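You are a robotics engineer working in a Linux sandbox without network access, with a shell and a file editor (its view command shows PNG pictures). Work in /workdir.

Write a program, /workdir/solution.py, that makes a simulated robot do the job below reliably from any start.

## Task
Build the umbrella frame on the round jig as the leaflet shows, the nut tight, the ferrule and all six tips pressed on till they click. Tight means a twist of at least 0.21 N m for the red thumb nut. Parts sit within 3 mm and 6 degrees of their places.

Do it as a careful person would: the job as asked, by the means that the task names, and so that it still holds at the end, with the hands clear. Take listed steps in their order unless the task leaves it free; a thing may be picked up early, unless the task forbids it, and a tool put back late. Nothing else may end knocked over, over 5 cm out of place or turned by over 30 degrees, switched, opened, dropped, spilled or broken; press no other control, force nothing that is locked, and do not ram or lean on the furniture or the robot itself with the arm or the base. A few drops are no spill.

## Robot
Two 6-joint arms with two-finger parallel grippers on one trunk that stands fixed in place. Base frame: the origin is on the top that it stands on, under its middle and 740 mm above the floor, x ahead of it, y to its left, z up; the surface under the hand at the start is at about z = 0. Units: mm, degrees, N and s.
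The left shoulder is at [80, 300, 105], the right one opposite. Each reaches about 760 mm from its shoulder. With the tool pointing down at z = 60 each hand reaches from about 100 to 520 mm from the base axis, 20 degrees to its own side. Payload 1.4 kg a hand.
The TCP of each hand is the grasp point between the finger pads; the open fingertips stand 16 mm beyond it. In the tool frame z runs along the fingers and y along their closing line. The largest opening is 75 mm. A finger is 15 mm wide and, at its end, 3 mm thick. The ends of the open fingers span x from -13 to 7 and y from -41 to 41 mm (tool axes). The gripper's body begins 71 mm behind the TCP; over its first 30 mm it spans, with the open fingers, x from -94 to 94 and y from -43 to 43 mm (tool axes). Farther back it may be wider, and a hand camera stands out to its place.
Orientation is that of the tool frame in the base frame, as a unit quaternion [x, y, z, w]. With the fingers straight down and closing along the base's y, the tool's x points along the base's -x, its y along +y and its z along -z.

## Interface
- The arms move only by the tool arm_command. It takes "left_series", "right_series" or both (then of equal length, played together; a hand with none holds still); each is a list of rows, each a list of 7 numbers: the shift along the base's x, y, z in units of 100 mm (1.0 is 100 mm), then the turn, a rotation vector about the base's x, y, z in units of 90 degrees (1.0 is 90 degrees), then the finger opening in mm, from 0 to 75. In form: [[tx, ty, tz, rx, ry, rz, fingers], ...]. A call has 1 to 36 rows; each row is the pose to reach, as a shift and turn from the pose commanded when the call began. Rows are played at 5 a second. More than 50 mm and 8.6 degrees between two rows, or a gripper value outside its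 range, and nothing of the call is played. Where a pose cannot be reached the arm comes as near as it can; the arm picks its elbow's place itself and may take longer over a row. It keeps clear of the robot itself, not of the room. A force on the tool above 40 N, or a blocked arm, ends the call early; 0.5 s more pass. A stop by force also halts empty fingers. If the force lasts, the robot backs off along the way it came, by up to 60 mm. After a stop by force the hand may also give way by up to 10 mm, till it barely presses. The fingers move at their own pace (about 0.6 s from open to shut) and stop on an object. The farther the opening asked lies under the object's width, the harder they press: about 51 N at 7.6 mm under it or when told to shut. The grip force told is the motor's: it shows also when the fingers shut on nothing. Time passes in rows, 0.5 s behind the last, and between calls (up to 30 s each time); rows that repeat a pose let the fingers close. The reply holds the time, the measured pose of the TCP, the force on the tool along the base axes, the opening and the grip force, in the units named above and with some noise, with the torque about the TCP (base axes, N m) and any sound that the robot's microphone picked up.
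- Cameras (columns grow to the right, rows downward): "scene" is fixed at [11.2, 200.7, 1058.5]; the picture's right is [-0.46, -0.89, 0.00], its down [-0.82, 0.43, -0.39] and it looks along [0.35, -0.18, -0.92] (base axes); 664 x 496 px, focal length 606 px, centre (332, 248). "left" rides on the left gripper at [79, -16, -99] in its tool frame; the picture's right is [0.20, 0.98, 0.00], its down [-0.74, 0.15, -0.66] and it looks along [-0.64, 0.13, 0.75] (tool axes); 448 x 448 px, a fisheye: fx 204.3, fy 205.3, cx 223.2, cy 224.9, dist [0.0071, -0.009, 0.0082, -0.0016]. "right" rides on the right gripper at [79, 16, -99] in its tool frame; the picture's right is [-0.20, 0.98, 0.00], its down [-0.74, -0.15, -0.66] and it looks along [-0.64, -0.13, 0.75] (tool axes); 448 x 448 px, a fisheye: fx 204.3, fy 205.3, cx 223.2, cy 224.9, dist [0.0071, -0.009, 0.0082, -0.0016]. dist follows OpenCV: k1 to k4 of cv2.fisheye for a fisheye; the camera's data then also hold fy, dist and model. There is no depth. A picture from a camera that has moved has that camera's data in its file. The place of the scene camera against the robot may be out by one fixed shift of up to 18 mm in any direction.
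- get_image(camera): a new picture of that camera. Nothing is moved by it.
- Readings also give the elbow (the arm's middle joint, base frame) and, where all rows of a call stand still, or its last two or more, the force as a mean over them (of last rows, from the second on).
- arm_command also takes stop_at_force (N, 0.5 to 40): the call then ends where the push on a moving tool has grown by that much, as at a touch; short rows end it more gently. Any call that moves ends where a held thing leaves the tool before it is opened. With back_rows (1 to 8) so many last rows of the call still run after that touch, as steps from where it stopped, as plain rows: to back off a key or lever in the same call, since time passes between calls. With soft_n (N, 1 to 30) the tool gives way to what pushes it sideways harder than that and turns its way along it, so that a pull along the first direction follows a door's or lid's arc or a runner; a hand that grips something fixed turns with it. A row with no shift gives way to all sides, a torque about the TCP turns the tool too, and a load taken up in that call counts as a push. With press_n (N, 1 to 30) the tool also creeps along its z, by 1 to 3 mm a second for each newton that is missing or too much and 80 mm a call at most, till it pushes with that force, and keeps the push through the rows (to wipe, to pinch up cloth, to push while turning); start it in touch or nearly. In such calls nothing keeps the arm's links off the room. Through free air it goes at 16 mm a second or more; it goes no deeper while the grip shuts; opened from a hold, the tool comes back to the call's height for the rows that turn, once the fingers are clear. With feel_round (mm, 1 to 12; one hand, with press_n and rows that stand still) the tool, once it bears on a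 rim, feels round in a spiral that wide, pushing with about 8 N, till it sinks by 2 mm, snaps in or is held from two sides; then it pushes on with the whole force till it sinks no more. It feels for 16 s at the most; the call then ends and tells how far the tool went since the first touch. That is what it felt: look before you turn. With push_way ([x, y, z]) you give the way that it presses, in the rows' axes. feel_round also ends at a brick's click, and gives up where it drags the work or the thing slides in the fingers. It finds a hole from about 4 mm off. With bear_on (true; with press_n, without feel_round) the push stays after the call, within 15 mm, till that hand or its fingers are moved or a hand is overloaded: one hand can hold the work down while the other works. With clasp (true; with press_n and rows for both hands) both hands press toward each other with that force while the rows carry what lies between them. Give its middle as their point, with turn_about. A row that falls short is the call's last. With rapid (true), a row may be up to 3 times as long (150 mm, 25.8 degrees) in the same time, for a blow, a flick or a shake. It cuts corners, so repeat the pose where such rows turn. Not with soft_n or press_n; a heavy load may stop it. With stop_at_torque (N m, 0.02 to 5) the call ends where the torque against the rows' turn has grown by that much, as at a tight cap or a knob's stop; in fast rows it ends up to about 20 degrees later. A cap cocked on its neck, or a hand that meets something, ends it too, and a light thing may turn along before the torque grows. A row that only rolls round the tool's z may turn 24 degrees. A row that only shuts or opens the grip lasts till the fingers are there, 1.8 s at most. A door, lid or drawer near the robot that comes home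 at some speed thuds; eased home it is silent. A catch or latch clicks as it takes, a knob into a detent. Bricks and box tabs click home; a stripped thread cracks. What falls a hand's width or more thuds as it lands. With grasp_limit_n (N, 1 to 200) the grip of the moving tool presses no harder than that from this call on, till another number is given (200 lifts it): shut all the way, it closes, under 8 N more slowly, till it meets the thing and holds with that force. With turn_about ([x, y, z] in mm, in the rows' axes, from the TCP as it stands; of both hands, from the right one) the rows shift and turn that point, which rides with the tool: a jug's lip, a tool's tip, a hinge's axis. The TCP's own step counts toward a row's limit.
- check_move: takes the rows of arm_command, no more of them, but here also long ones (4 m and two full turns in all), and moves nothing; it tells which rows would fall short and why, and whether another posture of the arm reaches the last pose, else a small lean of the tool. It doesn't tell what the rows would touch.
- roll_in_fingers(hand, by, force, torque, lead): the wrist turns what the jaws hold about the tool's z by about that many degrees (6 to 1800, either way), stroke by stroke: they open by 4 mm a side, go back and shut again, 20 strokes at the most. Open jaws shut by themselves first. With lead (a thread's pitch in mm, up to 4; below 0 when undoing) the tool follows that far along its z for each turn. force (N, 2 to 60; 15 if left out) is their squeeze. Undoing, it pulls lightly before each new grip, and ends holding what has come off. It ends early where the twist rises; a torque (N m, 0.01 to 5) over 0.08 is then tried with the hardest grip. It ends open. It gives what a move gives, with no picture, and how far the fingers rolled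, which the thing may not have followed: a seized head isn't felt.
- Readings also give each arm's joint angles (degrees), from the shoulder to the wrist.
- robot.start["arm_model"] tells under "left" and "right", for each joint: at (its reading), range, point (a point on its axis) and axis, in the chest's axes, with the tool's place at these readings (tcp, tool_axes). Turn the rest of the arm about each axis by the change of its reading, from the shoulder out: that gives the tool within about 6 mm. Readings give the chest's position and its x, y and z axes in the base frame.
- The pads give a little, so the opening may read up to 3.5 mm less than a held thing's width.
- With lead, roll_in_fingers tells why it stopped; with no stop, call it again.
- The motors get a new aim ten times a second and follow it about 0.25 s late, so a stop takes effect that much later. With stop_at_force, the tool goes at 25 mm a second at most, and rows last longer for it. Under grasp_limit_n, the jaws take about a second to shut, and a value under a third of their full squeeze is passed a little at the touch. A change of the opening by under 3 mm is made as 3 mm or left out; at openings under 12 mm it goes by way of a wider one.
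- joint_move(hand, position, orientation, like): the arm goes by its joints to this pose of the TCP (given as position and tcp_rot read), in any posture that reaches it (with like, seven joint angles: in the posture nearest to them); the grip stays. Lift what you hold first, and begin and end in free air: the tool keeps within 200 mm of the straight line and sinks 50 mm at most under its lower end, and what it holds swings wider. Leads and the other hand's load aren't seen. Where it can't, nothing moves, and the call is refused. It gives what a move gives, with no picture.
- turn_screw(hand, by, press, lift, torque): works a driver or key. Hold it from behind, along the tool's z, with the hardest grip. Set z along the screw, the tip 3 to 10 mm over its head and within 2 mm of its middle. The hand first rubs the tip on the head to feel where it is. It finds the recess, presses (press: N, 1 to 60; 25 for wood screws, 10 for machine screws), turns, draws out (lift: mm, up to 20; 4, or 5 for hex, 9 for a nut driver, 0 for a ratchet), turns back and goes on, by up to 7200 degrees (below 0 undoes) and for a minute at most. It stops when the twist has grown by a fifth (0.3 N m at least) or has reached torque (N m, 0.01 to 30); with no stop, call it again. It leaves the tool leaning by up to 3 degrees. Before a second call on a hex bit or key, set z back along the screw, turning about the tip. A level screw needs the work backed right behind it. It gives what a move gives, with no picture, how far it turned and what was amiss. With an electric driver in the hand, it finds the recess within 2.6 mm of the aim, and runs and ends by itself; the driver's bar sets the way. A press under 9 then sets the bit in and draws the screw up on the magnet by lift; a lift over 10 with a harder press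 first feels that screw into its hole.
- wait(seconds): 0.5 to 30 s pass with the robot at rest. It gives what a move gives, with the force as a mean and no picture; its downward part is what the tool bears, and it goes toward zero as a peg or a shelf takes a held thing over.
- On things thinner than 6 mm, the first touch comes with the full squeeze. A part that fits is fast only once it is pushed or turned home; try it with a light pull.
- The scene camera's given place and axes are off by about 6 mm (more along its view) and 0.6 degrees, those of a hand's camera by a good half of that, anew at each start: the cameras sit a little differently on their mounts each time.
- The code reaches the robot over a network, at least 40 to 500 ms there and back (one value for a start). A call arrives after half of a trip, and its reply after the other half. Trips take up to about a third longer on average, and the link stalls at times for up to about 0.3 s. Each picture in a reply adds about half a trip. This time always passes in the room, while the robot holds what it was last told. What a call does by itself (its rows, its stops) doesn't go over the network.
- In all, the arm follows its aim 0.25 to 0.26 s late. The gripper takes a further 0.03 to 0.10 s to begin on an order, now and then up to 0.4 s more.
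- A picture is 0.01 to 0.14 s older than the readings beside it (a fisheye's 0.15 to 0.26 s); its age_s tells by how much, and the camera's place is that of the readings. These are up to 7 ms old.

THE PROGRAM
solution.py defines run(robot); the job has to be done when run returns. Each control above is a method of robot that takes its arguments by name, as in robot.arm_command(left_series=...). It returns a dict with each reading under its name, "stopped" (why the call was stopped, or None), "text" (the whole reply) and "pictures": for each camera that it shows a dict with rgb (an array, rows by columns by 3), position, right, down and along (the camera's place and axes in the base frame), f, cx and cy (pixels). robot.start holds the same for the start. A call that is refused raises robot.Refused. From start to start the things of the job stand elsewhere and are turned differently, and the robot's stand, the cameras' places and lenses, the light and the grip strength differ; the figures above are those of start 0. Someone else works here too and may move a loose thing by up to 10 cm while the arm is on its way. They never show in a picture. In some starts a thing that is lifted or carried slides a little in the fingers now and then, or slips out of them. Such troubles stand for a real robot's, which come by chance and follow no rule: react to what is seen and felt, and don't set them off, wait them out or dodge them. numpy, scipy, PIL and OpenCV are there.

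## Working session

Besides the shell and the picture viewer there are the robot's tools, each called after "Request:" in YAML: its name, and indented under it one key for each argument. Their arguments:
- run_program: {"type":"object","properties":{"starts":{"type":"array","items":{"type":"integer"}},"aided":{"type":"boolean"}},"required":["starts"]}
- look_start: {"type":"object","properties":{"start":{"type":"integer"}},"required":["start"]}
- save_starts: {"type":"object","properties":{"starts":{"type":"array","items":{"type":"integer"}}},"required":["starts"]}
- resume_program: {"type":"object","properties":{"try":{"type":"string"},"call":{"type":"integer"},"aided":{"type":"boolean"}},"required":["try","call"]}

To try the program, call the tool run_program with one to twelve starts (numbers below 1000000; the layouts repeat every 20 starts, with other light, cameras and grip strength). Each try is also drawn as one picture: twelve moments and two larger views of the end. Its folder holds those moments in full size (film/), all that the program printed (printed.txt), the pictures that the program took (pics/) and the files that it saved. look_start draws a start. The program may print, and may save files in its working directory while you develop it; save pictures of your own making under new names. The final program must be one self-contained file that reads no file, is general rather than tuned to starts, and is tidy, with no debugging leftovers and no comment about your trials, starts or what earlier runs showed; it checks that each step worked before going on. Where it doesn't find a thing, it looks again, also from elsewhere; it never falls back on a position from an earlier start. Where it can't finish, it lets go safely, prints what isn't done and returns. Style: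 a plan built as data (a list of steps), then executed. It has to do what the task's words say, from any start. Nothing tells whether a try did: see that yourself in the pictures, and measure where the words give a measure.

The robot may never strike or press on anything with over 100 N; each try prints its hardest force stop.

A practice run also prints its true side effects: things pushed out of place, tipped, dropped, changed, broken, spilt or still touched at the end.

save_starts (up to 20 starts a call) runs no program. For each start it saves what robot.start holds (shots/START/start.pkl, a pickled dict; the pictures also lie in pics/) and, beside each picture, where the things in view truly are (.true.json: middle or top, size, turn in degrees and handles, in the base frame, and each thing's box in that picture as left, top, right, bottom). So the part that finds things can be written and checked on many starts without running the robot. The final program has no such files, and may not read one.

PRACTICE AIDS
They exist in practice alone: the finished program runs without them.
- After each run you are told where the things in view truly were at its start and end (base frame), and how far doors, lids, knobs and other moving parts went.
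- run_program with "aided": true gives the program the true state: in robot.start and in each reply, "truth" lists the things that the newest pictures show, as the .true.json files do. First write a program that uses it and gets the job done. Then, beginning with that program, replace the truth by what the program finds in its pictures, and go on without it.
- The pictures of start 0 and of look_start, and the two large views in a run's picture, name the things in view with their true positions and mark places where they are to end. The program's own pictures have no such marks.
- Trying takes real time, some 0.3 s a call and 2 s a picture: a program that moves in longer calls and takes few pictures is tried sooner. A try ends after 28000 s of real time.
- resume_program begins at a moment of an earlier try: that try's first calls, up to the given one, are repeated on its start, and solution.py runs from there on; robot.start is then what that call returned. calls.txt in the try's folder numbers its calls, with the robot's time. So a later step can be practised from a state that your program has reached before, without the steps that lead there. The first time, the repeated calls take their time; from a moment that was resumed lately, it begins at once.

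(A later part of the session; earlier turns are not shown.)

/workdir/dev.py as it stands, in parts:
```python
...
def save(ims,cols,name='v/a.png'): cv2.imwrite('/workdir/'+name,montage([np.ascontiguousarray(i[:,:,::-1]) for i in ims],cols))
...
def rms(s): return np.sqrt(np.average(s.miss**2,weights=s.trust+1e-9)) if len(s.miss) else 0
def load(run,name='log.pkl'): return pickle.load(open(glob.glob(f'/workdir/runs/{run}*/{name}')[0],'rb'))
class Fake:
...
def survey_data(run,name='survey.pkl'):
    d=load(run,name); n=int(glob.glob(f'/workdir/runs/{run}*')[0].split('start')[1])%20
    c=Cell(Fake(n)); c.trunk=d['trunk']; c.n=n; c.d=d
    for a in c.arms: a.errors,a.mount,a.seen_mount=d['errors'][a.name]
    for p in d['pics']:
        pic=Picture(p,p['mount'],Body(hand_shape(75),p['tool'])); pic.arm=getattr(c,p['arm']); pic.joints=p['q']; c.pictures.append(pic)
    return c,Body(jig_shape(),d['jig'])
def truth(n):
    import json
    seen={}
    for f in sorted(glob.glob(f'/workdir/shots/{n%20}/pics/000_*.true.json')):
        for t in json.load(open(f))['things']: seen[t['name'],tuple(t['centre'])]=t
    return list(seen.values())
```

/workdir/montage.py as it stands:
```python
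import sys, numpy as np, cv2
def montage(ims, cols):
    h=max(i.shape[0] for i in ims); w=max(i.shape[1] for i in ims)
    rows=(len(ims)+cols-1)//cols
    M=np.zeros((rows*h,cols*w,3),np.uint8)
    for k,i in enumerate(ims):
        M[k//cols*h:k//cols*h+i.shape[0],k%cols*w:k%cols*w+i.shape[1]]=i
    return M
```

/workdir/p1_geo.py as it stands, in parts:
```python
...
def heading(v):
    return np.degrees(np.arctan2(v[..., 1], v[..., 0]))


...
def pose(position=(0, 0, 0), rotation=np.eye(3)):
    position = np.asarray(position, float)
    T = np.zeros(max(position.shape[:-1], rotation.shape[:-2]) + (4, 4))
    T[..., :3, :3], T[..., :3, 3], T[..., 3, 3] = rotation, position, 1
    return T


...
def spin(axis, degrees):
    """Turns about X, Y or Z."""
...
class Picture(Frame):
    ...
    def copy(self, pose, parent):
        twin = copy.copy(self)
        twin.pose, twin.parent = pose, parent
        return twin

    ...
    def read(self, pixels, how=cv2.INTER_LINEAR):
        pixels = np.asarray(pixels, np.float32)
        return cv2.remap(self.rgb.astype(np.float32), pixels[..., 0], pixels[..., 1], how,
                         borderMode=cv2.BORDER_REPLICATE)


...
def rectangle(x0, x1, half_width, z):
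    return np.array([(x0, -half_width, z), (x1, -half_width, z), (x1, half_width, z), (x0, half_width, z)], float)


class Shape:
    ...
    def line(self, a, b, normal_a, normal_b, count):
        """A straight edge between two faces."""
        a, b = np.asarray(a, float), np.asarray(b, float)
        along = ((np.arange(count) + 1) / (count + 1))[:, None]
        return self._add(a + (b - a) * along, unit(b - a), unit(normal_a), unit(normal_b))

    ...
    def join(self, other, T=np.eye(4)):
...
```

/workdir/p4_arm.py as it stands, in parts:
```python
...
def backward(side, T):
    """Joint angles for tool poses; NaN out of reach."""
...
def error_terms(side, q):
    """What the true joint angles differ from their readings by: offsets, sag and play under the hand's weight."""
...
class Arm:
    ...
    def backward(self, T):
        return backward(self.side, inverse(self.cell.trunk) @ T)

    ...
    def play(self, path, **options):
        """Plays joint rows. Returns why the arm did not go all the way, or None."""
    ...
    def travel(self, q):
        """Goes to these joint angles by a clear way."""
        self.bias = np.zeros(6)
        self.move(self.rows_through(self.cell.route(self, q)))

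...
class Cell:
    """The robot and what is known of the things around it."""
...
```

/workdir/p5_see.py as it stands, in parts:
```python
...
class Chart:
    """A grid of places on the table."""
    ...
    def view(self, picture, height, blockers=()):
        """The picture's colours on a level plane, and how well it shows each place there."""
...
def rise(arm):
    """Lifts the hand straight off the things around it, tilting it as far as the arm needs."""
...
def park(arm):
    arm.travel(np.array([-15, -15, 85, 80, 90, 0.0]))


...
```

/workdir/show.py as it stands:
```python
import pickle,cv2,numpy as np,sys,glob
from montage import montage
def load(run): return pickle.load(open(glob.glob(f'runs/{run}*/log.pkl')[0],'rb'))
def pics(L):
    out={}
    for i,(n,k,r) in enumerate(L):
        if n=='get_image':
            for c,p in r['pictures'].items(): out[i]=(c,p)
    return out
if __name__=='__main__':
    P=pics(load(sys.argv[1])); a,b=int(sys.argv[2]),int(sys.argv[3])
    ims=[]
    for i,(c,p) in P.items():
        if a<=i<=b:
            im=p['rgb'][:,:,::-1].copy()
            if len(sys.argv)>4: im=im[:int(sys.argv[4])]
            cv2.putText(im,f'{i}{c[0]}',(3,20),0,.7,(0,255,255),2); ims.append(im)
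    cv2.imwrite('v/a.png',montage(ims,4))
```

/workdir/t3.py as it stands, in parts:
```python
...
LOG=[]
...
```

Request:
run_program:
  starts: [0,1,2,3,9,11]

```text
start 0: the program ran to its end; ended at 101 s after 50 calls; force stops 0; side effects: none; picture: runs/010_start0/film.png
truly, at the start (base frame, mm): umbrella shaft middle [473.0, 346.0, 81.0], turned -92.0 degrees; black runner middle [571.0, 433.0, 16.0], turned -175.0 degrees; cream spacer middle [139.0, 198.0, 10.0], turned 159.0 degrees; white crown middle [288.0, 211.0, 8.0], turned -165.0 degrees; black rib middle [367.0, -299.0, 20.0], turned 109.0 degrees; black rib middle [404.0, -290.0, 20.0], turned 109.0 degrees; black rib middle [441.0, -280.0, 20.0], turned 109.0 degrees; black rib middle [475.0, -262.0, 20.0], turned 109.0 degrees; black rib middle [512.0, -253.0, 20.0], turned 109.0 degrees; black rib middle [549.0, -244.0, 20.0], turned 109.0 degrees; black cover middle [184.0, 13.0, 4.0], turned -19.0 degrees; blue washer middle [481.0, -116.0, 4.0], turned -67.0 degrees; yellow tip middle [473.0, 301.0, 16.0], turned -92.0 degrees; yellow tip middle [471.0, 268.0, 16.0], turned -92.0 degrees; yellow tip middle [470.0, 235.0, 16.0], turned -92.0 degrees; yellow tip middle [469.0, 202.0, 16.0], turned -92.0 degrees
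truly, at the end (base frame, mm): umbrella shaft middle [473.0, 346.0, 81.0], turned -92.0 degrees; black runner middle [571.0, 433.0, 16.0], turned -175.0 degrees; cream spacer middle [139.0, 198.0, 10.0], turned 159.0 degrees; white crown middle [288.0, 211.0, 8.0], turned -165.0 degrees; black rib middle [367.0, -299.0, 20.0], turned 109.0 degrees; black rib middle [404.0, -290.0, 20.0], turned 109.0 degrees; black rib middle [441.0, -280.0, 20.0], turned 109.0 degrees; black rib middle [475.0, -262.0, 20.0], turned 109.0 degrees; black rib middle [512.0, -253.0, 20.0], turned 109.0 degrees; black rib middle [549.0, -244.0, 20.0], turned 109.0 degrees; black cover middle [184.0, 13.0, 4.0], turned -19.0 degrees; blue washer middle [481.0, -116.0, 4.0], turned -67.0 degrees; yellow tip middle [473.0, 301.0, 16.0], turned -92.0 degrees; yellow tip middle [471.0, 268.0, 16.0], turned -92.0 degrees; yellow tip middle [470.0, 235.0, 16.0], turned -92.0 degrees; yellow tip middle [469.0, 202.0, 16.0], turned -92.0 degrees
12 15 [0.46 0.36 0.39 0.08 0.09 0.07] [357.4 -49.2   0.    0.    0.   30.1] [ 0.09 -0.96 -0.  ]
real 45 cpu 7

start 1: the program ran to its end; ended at 83 s after 50 calls; force stops 0; side effects: none; picture: runs/010_start1/film.png
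truly, at the start (base frame, mm): umbrella shaft middle [456.0, 440.0, 81.0], turned -88.0 degrees; black runner middle [142.0, 190.0, 16.0], turned -33.0 degrees; cream spacer middle [201.0, -40.0, 10.0], turned 4.0 degrees; white crown middle [243.0, 182.0, 8.0], turned 24.0 degrees; black rib middle [192.0, -248.0, 20.0], turned 100.0 degrees; black rib middle [230.0, -245.0, 20.0], turned 100.0 degrees; black rib middle [268.0, -241.0, 20.0], turned 100.0 degrees; black rib middle [305.0, -229.0, 20.0], turned 100.0 degrees; black rib middle [342.0, -225.0, 20.0], turned 100.0 degrees; black rib middle [380.0, -222.0, 20.0], turned 100.0 degrees; black cover middle [235.0, 358.0, 4.0], turned 97.0 degrees; blue washer middle [336.0, 353.0, 4.0], turned 125.0 degrees; yellow tip middle [460.0, 395.0, 16.0], turned -88.0 degrees; yellow tip middle [461.0, 362.0, 16.0], turned -88.0 degrees; yellow tip middle [462.0, 329.0, 16.0], turned -88.0 degrees; yellow tip middle [464.0, 296.0, 16.0], turned -88.0 degrees
truly, at the end (base frame, mm): umbrella shaft middle [456.0, 440.0, 81.0], turned -88.0 degrees; black runner middle [142.0, 190.0, 16.0], turned -33.0 degrees; cream spacer middle [201.0, -40.0, 10.0], turned 4.0 degrees; white crown middle [243.0, 182.0, 8.0], turned 24.0 degrees; black rib middle [192.0, -248.0, 20.0], turned 100.0 degrees; black rib middle [230.0, -245.0, 20.0], turned 100.0 degrees; black rib middle [268.0, -241.0, 20.0], turned 100.0 degrees; black rib middle [305.0, -229.0, 20.0], turned 100.0 degrees; black rib middle [342.0, -225.0, 20.0], turned 100.0 degrees; black rib middle [380.0, -222.0, 20.0], turned 100.0 degrees; black cover middle [235.0, 358.0, 4.0], turned 97.0 degrees; blue washer middle [336.0, 353.0, 4.0], turned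 125.0 degrees; yellow tip middle [460.0, 395.0, 16.0], turned -88.0 degrees; yellow tip middle [461.0, 362.0, 16.0], turned -88.0 degrees; yellow tip middle [462.0, 329.0, 16.0], turned -88.0 degrees; yellow tip middle [464.0, 296.0, 16.0], turned -88.0 degrees
12 15 [0.32 0.32 0.34 0.07 0.11 0.07] [356.7   0.8   0.    0.    0.   29.7] [-0.15 -0.55  0.  ]
real 46 cpu 8

start 2: the program ran to its end; ended at 87 s after 50 calls; force stops 0; side effects: none; picture: runs/010_start2/film.png
truly, at the start (base frame, mm): umbrella shaft middle [463.0, 322.0, 81.0], turned -96.0 degrees; black runner middle [457.0, -151.0, 16.0], turned 21.0 degrees; cream spacer middle [187.0, 13.0, 10.0], turned 40.0 degrees; white crown middle [164.0, 159.0, 8.0], turned -56.0 degrees; black rib middle [350.0, -415.0, 20.0], turned 121.0 degrees; black rib middle [384.0, -398.0, 20.0], turned 121.0 degrees; black rib middle [419.0, -381.0, 20.0], turned 121.0 degrees; black rib middle [448.0, -356.0, 20.0], turned 121.0 degrees; black rib middle [482.0, -339.0, 20.0], turned 121.0 degrees; black rib middle [516.0, -322.0, 20.0], turned 121.0 degrees; black cover middle [301.0, 119.0, 4.0], turned 131.0 degrees; blue washer middle [123.0, 14.0, 4.0], turned -59.0 degrees; yellow tip middle [460.0, 277.0, 16.0], turned -96.0 degrees; yellow tip middle [457.0, 244.0, 16.0], turned -96.0 degrees; yellow tip middle [454.0, 212.0, 16.0], turned -96.0 degrees; yellow tip middle [450.0, 179.0, 16.0], turned -96.0 degrees
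truly, at the end (base frame, mm): umbrella shaft middle [463.0, 322.0, 81.0], turned -96.0 degrees; black runner middle [457.0, -151.0, 16.0], turned 21.0 degrees; cream spacer middle [187.0, 13.0, 10.0], turned 40.0 degrees; white crown middle [164.0, 159.0, 8.0], turned -56.0 degrees; black rib middle [350.0, -415.0, 20.0], turned 121.0 degrees; black rib middle [384.0, -398.0, 20.0], turned 121.0 degrees; black rib middle [419.0, -381.0, 20.0], turned 121.0 degrees; black rib middle [448.0, -356.0, 20.0], turned 121.0 degrees; black rib middle [482.0, -339.0, 20.0], turned 121.0 degrees; black rib middle [516.0, -322.0, 20.0], turned 121.0 degrees; black cover middle [301.0, 119.0, 4.0], turned 131.0 degrees; blue washer middle [123.0, 14.0, 4.0], turned -59.0 degrees; yellow tip middle [460.0, 277.0, 16.0], turned -96.0 degrees; yellow tip middle [457.0, 244.0, 16.0], turned -96.0 degrees; yellow tip middle [454.0, 212.0, 16.0], turned -96.0 degrees; yellow tip middle [450.0, 179.0, 16.0], turned -96.0 degrees
12 16 [0.54 0.64 0.51 0.12 0.15 0.1 ] [352.4 -43.2   0.    0.    0.   30.8] [-0.22 -1.08  0.  ]
real 42 cpu 7

start 3: the program ran to its end; ended at 91 s after 50 calls; force stops 0; side effects: none; picture: runs/010_start3/film.png
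truly, at the start (base frame, mm): umbrella shaft middle [366.0, 216.0, 81.0], turned -90.0 degrees; black runner middle [207.0, -23.0, 16.0], turned -21.0 degrees; cream spacer middle [285.0, 175.0, 10.0], turned 79.0 degrees; white crown middle [136.0, 83.0, 8.0], turned 47.0 degrees; black rib middle [198.0, -432.0, 20.0], turned 117.0 degrees; black rib middle [233.0, -417.0, 20.0], turned 117.0 degrees; black rib middle [269.0, -403.0, 20.0], turned 117.0 degrees; black rib middle [300.0, -381.0, 20.0], turned 117.0 degrees; black rib middle [335.0, -366.0, 20.0], turned 117.0 degrees; black rib middle [370.0, -352.0, 20.0], turned 117.0 degrees; black cover middle [226.0, 171.0, 4.0], turned 100.0 degrees; blue washer middle [483.0, 3.0, 4.0], turned -173.0 degrees; yellow tip middle [367.0, 171.0, 16.0], turned -90.0 degrees; yellow tip middle [367.0, 138.0, 16.0], turned -90.0 degrees; yellow tip middle [367.0, 105.0, 16.0], turned -90.0 degrees; yellow tip middle [367.0, 72.0, 16.0], turned -90.0 degrees
truly, at the end (base frame, mm): umbrella shaft middle [366.0, 216.0, 81.0], turned -90.0 degrees; black runner middle [207.0, -23.0, 16.0], turned -21.0 degrees; cream spacer middle [285.0, 175.0, 10.0], turned 79.0 degrees; white crown middle [136.0, 83.0, 8.0], turned 47.0 degrees; black rib middle [198.0, -432.0, 20.0], turned 117.0 degrees; black rib middle [233.0, -417.0, 20.0], turned 117.0 degrees; black rib middle [269.0, -403.0, 20.0], turned 117.0 degrees; black rib middle [300.0, -381.0, 20.0], turned 117.0 degrees; black rib middle [335.0, -366.0, 20.0], turned 117.0 degrees; black rib middle [370.0, -352.0, 20.0], turned 117.0 degrees; black cover middle [226.0, 171.0, 4.0], turned 100.0 degrees; blue washer middle [483.0, 3.0, 4.0], turned -173.0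 degrees; yellow tip middle [367.0, 171.0, 16.0], turned -90.0 degrees; yellow tip middle [367.0, 138.0, 16.0], turned -90.0 degrees; yellow tip middle [367.0, 105.0, 16.0], turned -90.0 degrees; yellow tip middle [367.0, 72.0, 16.0], turned -90.0 degrees
12 15 [0.58 0.51 0.32 0.13 0.08 0.09] [ 361.  -141.5    0.     0.     0.    32. ] [ 0.07 -0.8  -0.  ]
real 47 cpu 7

start 9: the program ran to its end; ended at 83 s after 50 calls; force stops 0; side effects: none; picture: runs/010_start9/film.png
truly, at the start (base frame, mm): umbrella shaft middle [450.0, 328.0, 81.0], turned -90.0 degrees; black runner middle [168.0, -178.0, 16.0], turned 56.0 degrees; cream spacer middle [281.0, 242.0, 10.0], turned 117.0 degrees; white crown middle [151.0, 38.0, 8.0], turned 75.0 degrees; black rib middle [159.0, -440.0, 20.0], turned 106.0 degrees; black rib middle [196.0, -432.0, 20.0], turned 106.0 degrees; black rib middle [233.0, -425.0, 20.0], turned 106.0 degrees; black rib middle [268.0, -409.0, 20.0], turned 106.0 degrees; black rib middle [306.0, -402.0, 20.0], turned 106.0 degrees; black rib middle [343.0, -394.0, 20.0], turned 106.0 degrees; black cover middle [349.0, 229.0, 4.0], turned -129.0 degrees; blue washer middle [226.0, 167.0, 4.0], turned -110.0 degrees; yellow tip middle [451.0, 283.0, 16.0], turned -90.0 degrees; yellow tip middle [451.0, 250.0, 16.0], turned -90.0 degrees; yellow tip middle [451.0, 217.0, 16.0], turned -90.0 degrees; yellow tip middle [451.0, 184.0, 16.0], turned -90.0 degrees
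truly, at the end (base frame, mm): umbrella shaft middle [450.0, 328.0, 81.0], turned -90.0 degrees; black runner middle [168.0, -178.0, 16.0], turned 56.0 degrees; cream spacer middle [281.0, 242.0, 10.0], turned 117.0 degrees; white crown middle [151.0, 38.0, 8.0], turned 75.0 degrees; black rib middle [159.0, -440.0, 20.0], turned 106.0 degrees; black rib middle [196.0, -432.0, 20.0], turned 106.0 degrees; black rib middle [233.0, -425.0, 20.0], turned 106.0 degrees; black rib middle [268.0, -409.0, 20.0], turned 106.0 degrees; black rib middle [306.0, -402.0, 20.0], turned 106.0 degrees; black rib middle [343.0, -394.0, 20.0], turned 106.0 degrees; black cover middle [349.0, 229.0, 4.0], turned -129.0 degrees; blue washer middle [226.0, 167.0, 4.0], turned -110.0 degrees; yellow tip middle [451.0, 283.0, 16.0], turned -90.0 degrees; yellow tip middle [451.0, 250.0, 16.0], turned -90.0 degrees; yellow tip middle [451.0, 217.0, 16.0], turned -90.0 degrees; yellow tip middle [451.0, 184.0, 16.0], turned -90.0 degrees
12 15 [0.46 0.3  0.27 0.08 0.12 0.07] [322.5 -95.    0.    0.    0.   30.9] [-0.15 -1.12  0.  ]
real 48 cpu 8

start 11: the program ran to its end; ended at 79 s after 50 calls; force stops 0; side effects: none; picture: runs/010_start11/film.png
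truly, at the start (base frame, mm): umbrella shaft middle [361.0, 350.0, 81.0], turned -85.0 degrees; black runner middle [463.0, -9.0, 16.0], turned -24.0 degrees; cream spacer middle [386.0, 51.0, 10.0], turned 24.0 degrees; white crown middle [462.0, 110.0, 8.0], turned -2.0 degrees; black rib middle [283.0, -338.0, 20.0], turned 85.0 degrees; black rib middle [321.0, -344.0, 20.0], turned 85.0 degrees; black rib middle [359.0, -351.0, 20.0], turned 85.0 degrees; black rib middle [397.0, -348.0, 20.0], turned 85.0 degrees; black rib middle [434.0, -354.0, 20.0], turned 85.0 degrees; black rib middle [472.0, -361.0, 20.0], turned 85.0 degrees; black cover middle [139.0, -137.0, 4.0], turned 157.0 degrees; blue washer middle [286.0, 203.0, 4.0], turned -28.0 degrees; yellow tip middle [366.0, 305.0, 16.0], turned -85.0 degrees; yellow tip middle [369.0, 272.0, 16.0], turned -85.0 degrees; yellow tip middle [372.0, 239.0, 16.0], turned -85.0 degrees; yellow tip middle [374.0, 206.0, 16.0], turned -85.0 degrees
truly, at the end (base frame, mm): umbrella shaft middle [361.0, 350.0, 81.0], turned -85.0 degrees; black runner middle [463.0, -9.0, 16.0], turned -24.0 degrees; cream spacer middle [386.0, 51.0, 10.0], turned 24.0 degrees; white crown middle [462.0, 110.0, 8.0], turned -2.0 degrees; black rib middle [283.0, -338.0, 20.0], turned 85.0 degrees; black rib middle [321.0, -344.0, 20.0], turned 85.0 degrees; black rib middle [359.0, -351.0, 20.0], turned 85.0 degrees; black rib middle [397.0, -348.0, 20.0], turned 85.0 degrees; black rib middle [434.0, -354.0, 20.0], turned 85.0 degrees; black rib middle [472.0, -361.0, 20.0], turned 85.0 degrees; blue washer middle [286.0, 203.0, 4.0], turned -28.0 degrees; yellow tip middle [366.0, 305.0, 16.0], turned -85.0 degrees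; yellow tip middle [369.0, 272.0, 16.0], turned -85.0 degrees; yellow tip middle [372.0, 239.0, 16.0], turned -85.0 degrees; yellow tip middle [374.0, 206.0, 16.0], turned -85.0 degrees; yellow tip middle [377.0, 173.0, 16.0], turned -85.0 degrees
11 15 [0.75 0.74 0.41 0.1  0.1  0.11] [ 353.  -114.7    0.     0.     0.    26.6] [-0.12 -0.95  0.  ]
real 46 cpu 8
```

```bash
cd /workdir; export OMP_NUM_THREADS=1; cat > m1.py <<'E'
from dev import *
from p5_see import *
import sys
ims=[]
for run in sys.argv[1:]:
    c,jig=survey_data(run); C=Chart((-20,-570),(720,570),1.2)
    best=0;out=0
    for p in c.pictures:
        rgb,w=C.view(p,6,[jig]); out=np.where((w>best)[...,None],rgb,out); best=np.maximum(best,w)
    im=np.ascontiguousarray((255*(out/255).clip(0,1)**.75).astype(np.uint8)[::-1,::-1])
    for t in truth(c.n):
        x,y=t['centre'][:2]; cv2.circle(im,(int(im.shape[1]-1-(y+570)/1.2),int(im.shape[0]-1-(x+20)/1.2)),2,(255,0,255),-1)
    ims.append(im)
save(ims,2)
E
rm -f v/a.png; python3 m1.py 010_start0 010_start1 010_start2 010_start11
cat > f1.py <<'E'
from dev import *
for run in ('010_start0','010_start1','010_start2','010_start9'):
  L=load(run,'survey.pkl')['log']
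  for h,side in (('left',-1),('right',1)):
    R=[l for l in L if l['arm']==h]
    E=np.array([l['c1']-l['q1'] for l in R]); Q=np.array([l['q1'] for l in R])
    S=[]
    for l in R:
        s=np.clip((l['c0']-l['q0'])/.3,-1,1); P=np.r_[[l['c0']],l['path']]
        for d in np.diff(P,axis=0): s=np.clip(s+d/.3,-1,1)
        S.append(s)
    S=np.array(S); T=error_terms(side,Q); out=[]
    for j in range(6):
        ok=abs(S[:,j])>.99
        A=np.c_[S[:,j],np.ones(len(S)),T[:,j,5+j] if 1<=j<=4 else 0*S[:,j]][ok]
        x=np.linalg.lstsq(A,E[ok,j],rcond=None)[0]; out.append('%.2f %+.2f %+.2f (%.2f)'%(*x,(A@x-E[ok,j]).std()))
    print(run[4:],h[0],' | '.join(out))
E
python3 f1.py
```

```text
start0 l 0.23 +0.09 +0.00 (0.24) | 0.22 +0.13 -0.09 (0.21) | 0.03 +0.23 -0.17 (0.29) | 0.20 -0.09 +0.48 (0.24) | 0.22 -0.04 -0.85 (0.20) | 0.06 +0.09 +0.00 (0.27)
start0 r 0.07 +0.04 +0.00 (0.14) | 0.31 +0.35 -0.21 (0.17) | 0.18 -1.89 +1.37 (0.18) | 0.17 +0.01 -0.37 (0.22) | 0.14 +0.04 -1.57 (0.09) | 0.23 +0.06 +0.00 (0.17)
start1 l 0.08 -0.08 +0.00 (0.24) | 0.26 +0.63 -0.36 (0.16) | 0.17 -0.43 +0.25 (0.27) | 0.25 -0.39 +1.55 (0.28) | 0.19 -0.11 -1.21 (0.28) | 0.12 -0.05 +0.00 (0.31)
start1 r 0.23 -0.12 +0.00 (0.36) | 0.28 -0.37 +0.35 (0.29) | 0.33 +1.33 -1.05 (0.53) | 0.22 -0.18 +0.86 (0.31) | 0.10 -0.05 -3.27 (0.19) | 0.13 -0.08 +0.00 (0.31)
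start2 l 0.30 -0.10 +0.00 (0.16) | 0.31 +0.26 -0.24 (0.20) | -0.03 -1.32 +1.06 (0.24) | 0.12 -0.08 +0.09 (0.18) | 0.11 -0.09 -0.97 (0.28) | 0.23 -0.09 +0.00 (0.15)
start2 r 0.15 -0.02 +0.00 (0.22) | 0.22 -0.49 +0.37 (0.15) | 0.13 -0.87 +0.55 (0.22) | 0.10 +0.11 -0.05 (0.21) | 0.09 -0.03 -1.62 (0.23) | 0.10 -0.08 +0.00 (0.20)
start9 l 0.09 +0.09 +0.00 (0.17) | 0.36 +0.57 -0.34 (0.21) | 0.22 -0.76 +0.51 (0.29) | 0.21 -0.06 +0.30 (0.23) | 0.10 +0.04 -2.06 (0.16) | 0.17 +0.07 +0.00 (0.22)
start9 r 0.16 +0.01 +0.00 (0.15) | 0.17 +0.26 -0.18 (0.17) | 0.13 -0.00 -0.05 (0.25) | 0.03 +0.11 -0.24 (0.25) | 0.22 +0.01 -0.31 (0.27) | 0.22 -0.03 +0.00 (0.22)
```

View /workdir/v/a.png

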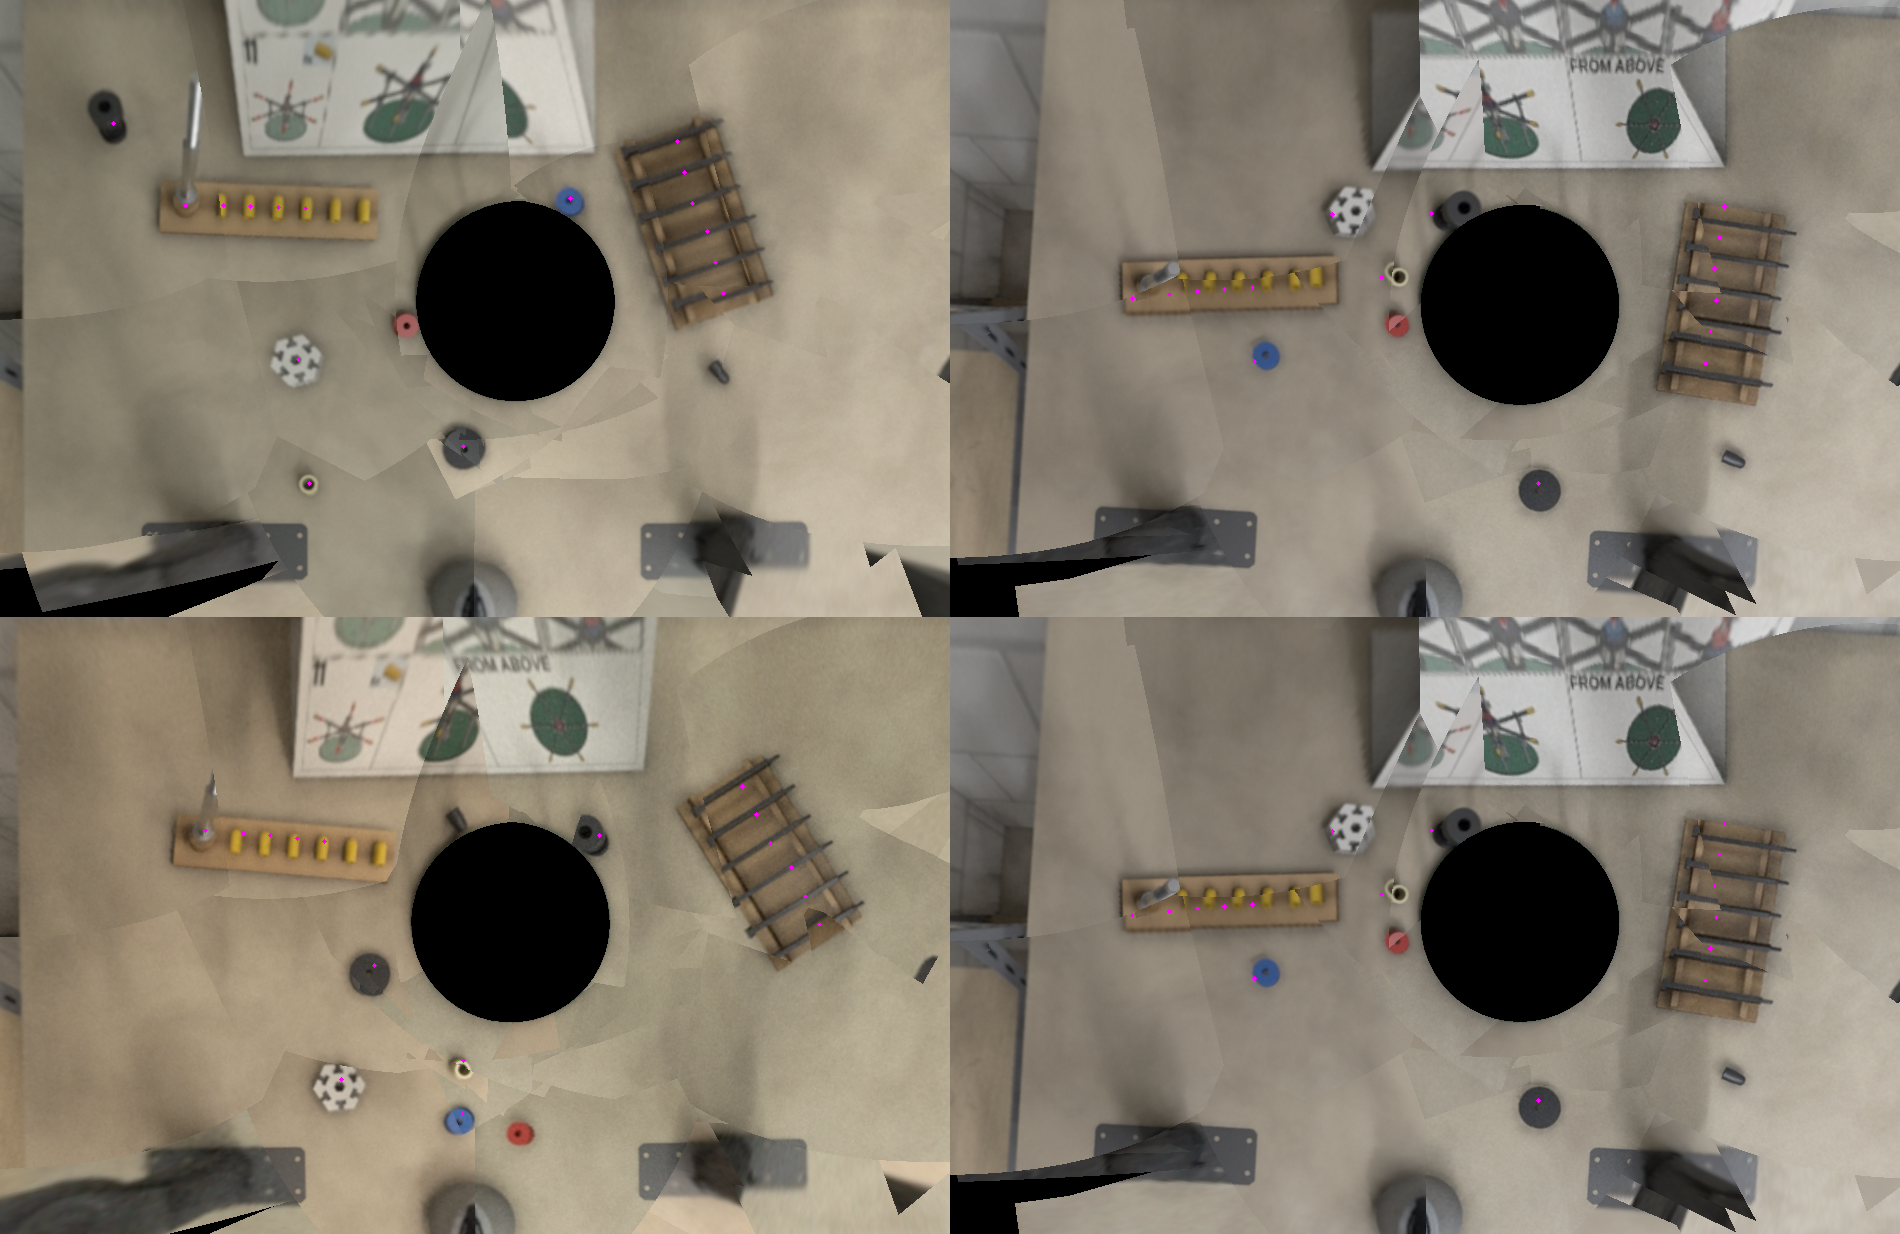

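```bash
cd /workdir; sed -i "s#glob.glob(f'/workdir/runs/{run}\*/{name}')\[0\]#f'/workdir/runs/{run}/{name}'#; s#int(glob.glob(f'/workdir/runs/{run}\*')\[0\].split('start')\[1\])#int(run.split('start')[1])#" dev.py
python3 - <<'E'
s=open('/workdir/t3.py').read()
open('/workdir/tlog.py','w').write(s[:s.index('def run')])
E
cat > t4.py <<'E'
def run(robot):
    cell=Cell(robot); rng=np.random.default_rng(1)
    for arm in cell.arms: rise(arm); park(arm)
    for arm in cell.arms:
        for P,tilt in (((330,-arm.side*60,200),35),((200,-arm.side*130,100),5)):
            P=np.array(P,float)
            T=pose(P)@spin(Z,heading(P-arm.shoulder))@spin(Y,180-tilt)
            q=arm.backward(T); arm.travel(q); q0=q.copy()
            for i in range(36):
                if i<24: q1=q0+np.clip(q-q0+rng.choice([-1,1],6)*rng.choice([.15,.3,.6,1.],6),-2,2); path=np.array([(q+q1)/2,q1,q1]); 
                elif i<27: q1=q; path=np.array([q]*5)
                else:
                    q1=q0+rng.uniform(-1,1,6); n=[8,12,16][i%3]
                    path=np.r_[[q1],q1+(np.linspace(.8,.1,n)*(-1)**np.arange(n))[:,None],[q1]]
                arm.play(path); q=q1; LOG[-1]['i']=i
        park(arm)
    pickle.dump(LOG,open('log.pkl','wb'))
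E
ALARM=600 ./build.sh p1_geo.py p2_fit.py p3_models.py p4_arm.py p5_see.py tlog.py t4.py
```

```text
(no output)
```

Request:
run_program:
  starts: [0,9]

```text
start 0: the program ran to its end; ended at 337 s after 154 calls; force stops 0; side effects: none; picture: runs/011_start0/film.png
truly, at the start (base frame, mm): umbrella shaft middle [473.0, 346.0, 81.0], turned -92.0 degrees; black runner middle [571.0, 433.0, 16.0], turned -175.0 degrees; cream spacer middle [139.0, 198.0, 10.0], turned 159.0 degrees; white crown middle [288.0, 211.0, 8.0], turned -165.0 degrees; black rib middle [367.0, -299.0, 20.0], turned 109.0 degrees; black rib middle [404.0, -290.0, 20.0], turned 109.0 degrees; black rib middle [441.0, -280.0, 20.0], turned 109.0 degrees; black rib middle [475.0, -262.0, 20.0], turned 109.0 degrees; black rib middle [512.0, -253.0, 20.0], turned 109.0 degrees; black rib middle [549.0, -244.0, 20.0], turned 109.0 degrees; black cover middle [184.0, 13.0, 4.0], turned -19.0 degrees; blue washer middle [481.0, -116.0, 4.0], turned -67.0 degrees; yellow tip middle [473.0, 301.0, 16.0], turned -92.0 degrees; yellow tip middle [471.0, 268.0, 16.0], turned -92.0 degrees; yellow tip middle [470.0, 235.0, 16.0], turned -92.0 degrees; yellow tip middle [469.0, 202.0, 16.0], turned -92.0 degrees
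truly, at the end (base frame, mm): umbrella shaft middle [473.0, 346.0, 81.0], turned -92.0 degrees; black runner middle [571.0, 433.0, 16.0], turned -175.0 degrees; cream spacer middle [139.0, 198.0, 10.0], turned 159.0 degrees; white crown middle [288.0, 211.0, 8.0], turned -165.0 degrees; black rib middle [367.0, -299.0, 20.0], turned 109.0 degrees; black rib middle [404.0, -290.0, 20.0], turned 109.0 degrees; black rib middle [441.0, -280.0, 20.0], turned 109.0 degrees; black rib middle [475.0, -262.0, 20.0], turned 109.0 degrees; black rib middle [512.0, -253.0, 20.0], turned 109.0 degrees; black rib middle [549.0, -244.0, 20.0], turned 109.0 degrees; black cover middle [184.0, 13.0, 4.0], turned -19.0 degrees; blue washer middle [481.0, -116.0, 4.0], turned -67.0 degrees; yellow tip middle [473.0, 301.0, 16.0], turned -92.0 degrees; yellow tip middle [471.0, 268.0, 16.0], turned -92.0 degrees; yellow tip middle [470.0, 235.0, 16.0], turned -92.0 degrees; yellow tip middle [469.0, 202.0, 16.0], turned -92.0 degrees

start 9: the program ran to its end; ended at 291 s after 154 calls; force stops 0; side effects: none; picture: runs/011_start9/film.png
truly, at the start (base frame, mm): umbrella shaft middle [450.0, 328.0, 81.0], turned -90.0 degrees; black runner middle [168.0, -178.0, 16.0], turned 56.0 degrees; cream spacer middle [281.0, 242.0, 10.0], turned 117.0 degrees; white crown middle [151.0, 38.0, 8.0], turned 75.0 degrees; black rib middle [159.0, -440.0, 20.0], turned 106.0 degrees; black rib middle [196.0, -432.0, 20.0], turned 106.0 degrees; black rib middle [233.0, -425.0, 20.0], turned 106.0 degrees; black rib middle [268.0, -409.0, 20.0], turned 106.0 degrees; black rib middle [306.0, -402.0, 20.0], turned 106.0 degrees; black rib middle [343.0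, -394.0, 20.0], turned 106.0 degrees; black cover middle [349.0, 229.0, 4.0], turned -129.0 degrees; blue washer middle [226.0, 167.0, 4.0], turned -110.0 degrees; yellow tip middle [451.0, 283.0, 16.0], turned -90.0 degrees; yellow tip middle [451.0, 250.0, 16.0], turned -90.0 degrees; yellow tip middle [451.0, 217.0, 16.0], turned -90.0 degrees; yellow tip middle [451.0, 184.0, 16.0], turned -90.0 degrees
truly, at the end (base frame, mm): umbrella shaft middle [450.0, 328.0, 81.0], turned -90.0 degrees; black runner middle [168.0, -178.0, 16.0], turned 56.0 degrees; cream spacer middle [281.0, 242.0, 10.0], turned 117.0 degrees; white crown middle [151.0, 38.0, 8.0], turned 75.0 degrees; black rib middle [159.0, -440.0, 20.0], turned 106.0 degrees; black rib middle [196.0, -432.0, 20.0], turned 106.0 degrees; black rib middle [233.0, -425.0, 20.0], turned 106.0 degrees; black rib middle [268.0, -409.0, 20.0], turned 106.0 degrees; black rib middle [306.0, -402.0, 20.0], turned 106.0 degrees; black rib middle [343.0, -394.0, 20.0], turned 106.0 degrees; black cover middle [349.0, 229.0, 4.0], turned -129.0 degrees; blue washer middle [226.0, 167.0, 4.0], turned -110.0 degrees; yellow tip middle [451.0, 283.0, 16.0], turned -90.0 degrees; yellow tip middle [451.0, 250.0, 16.0], turned -90.0 degrees; yellow tip middle [451.0, 217.0, 16.0], turned -90.0 degrees; yellow tip middle [451.0, 184.0, 16.0], turned -90.0 degrees
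```

```bash
cd /workdir; cat > f2.py <<'E'
from dev import *
import matplotlib; matplotlib.use('Agg'); import matplotlib.pyplot as plt
fig,ax=plt.subplots(4,6,figsize=(18,10))
k=0
for run in ('011_start0','011_start9'):
  L=[l for l in load(run) if 'i' in l]
  for b in (0,2):
    R=L[36*b:36*b+36]
    for j in range(6):
        dc=np.array([l['c1'][j]-l['q0'][j] for l in R]); dq=np.array([l['q1'][j]-l['q0'][j] for l in R])
        a=ax[k,j]; a.plot(dc[:24],dq[:24],'b.'); a.plot(dc[24:27],dq[24:27],'gx'); a.plot(dc[27:],dq[27:],'r+'); a.plot([-1.5,1.5],[-1.5,1.5],'k-',lw=.5); a.grid(); a.set_title(f'{run} {b} j{j+1}',size=8)
    k+=1
plt.tight_layout(); plt.savefig('v/a.png',dpi=85)
E
rm -f v/a.png; python3 f2.py
```

```text
Traceback (most recent call last):
  File "/workdir/f2.py", line 2, in <module>
    import matplotlib; matplotlib.use('Agg'); import matplotlib.pyplot as plt
    ^^^^^^^^^^^^^^^^^
ModuleNotFoundError: No module named 'matplotlib'
```

View /workdir/v/a.png

```text
The path /workdir/v/a.png does not exist. Please provide a valid path.
```

```bash
cd /workdir; cat >> dev.py <<'E'
def plot(series,xr,yr,size=(280,220),title='',lines=False):
    im=np.full((size[1],size[0],3),255,np.uint8)
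    f=lambda x,y:(int((x-xr[0])/(xr[1]-xr[0])*size[0]),int((yr[1]-y)/(yr[1]-yr[0])*size[1]))
    cv2.line(im,f(xr[0],0),f(xr[1],0),(170,170,170)); cv2.line(im,f(0,yr[0]),f(0,yr[1]),(170,170,170)); cv2.rectangle(im,(0,0),(size[0]-1,size[1]-1),(0,0,0))
    for (x,y),col in zip(series,[(0,0,255),(0,170,0),(255,0,0),(0,0,0),(200,0,200),(200,150,0)]):
        P=[f(a,b) for a,b in zip(x,y)]
        for p in P: cv2.circle(im,p,2,col,-1)
        if lines: cv2.polylines(im,[np.array(P)],False,col)
    cv2.putText(im,title,(3,12),0,.4,(0,0,0)); return im
E
cat > f2.py <<'E'
from dev import *
ims=[]
for run in ('011_start0','011_start9'):
  L=[l for l in load(run) if 'i' in l]
  for b in (0,2):
    R=L[36*b:36*b+36]
    for j in range(6):
        dc=np.array([l['c1'][j]-l['q0'][j] for l in R]); e=np.array([l['c1'][j]-l['q1'][j] for l in R])
        ims.append(plot([(dc[s],e[s]) for s in (slice(0,24),slice(24,27),slice(27,36))],(-1.5,1.5),(-.75,.75),(240,200),f'{run} {b} j{j+1}'))
save(ims,6)
E
rm -f v/a.png; python3 f2.py
```

```text
(no output)
```

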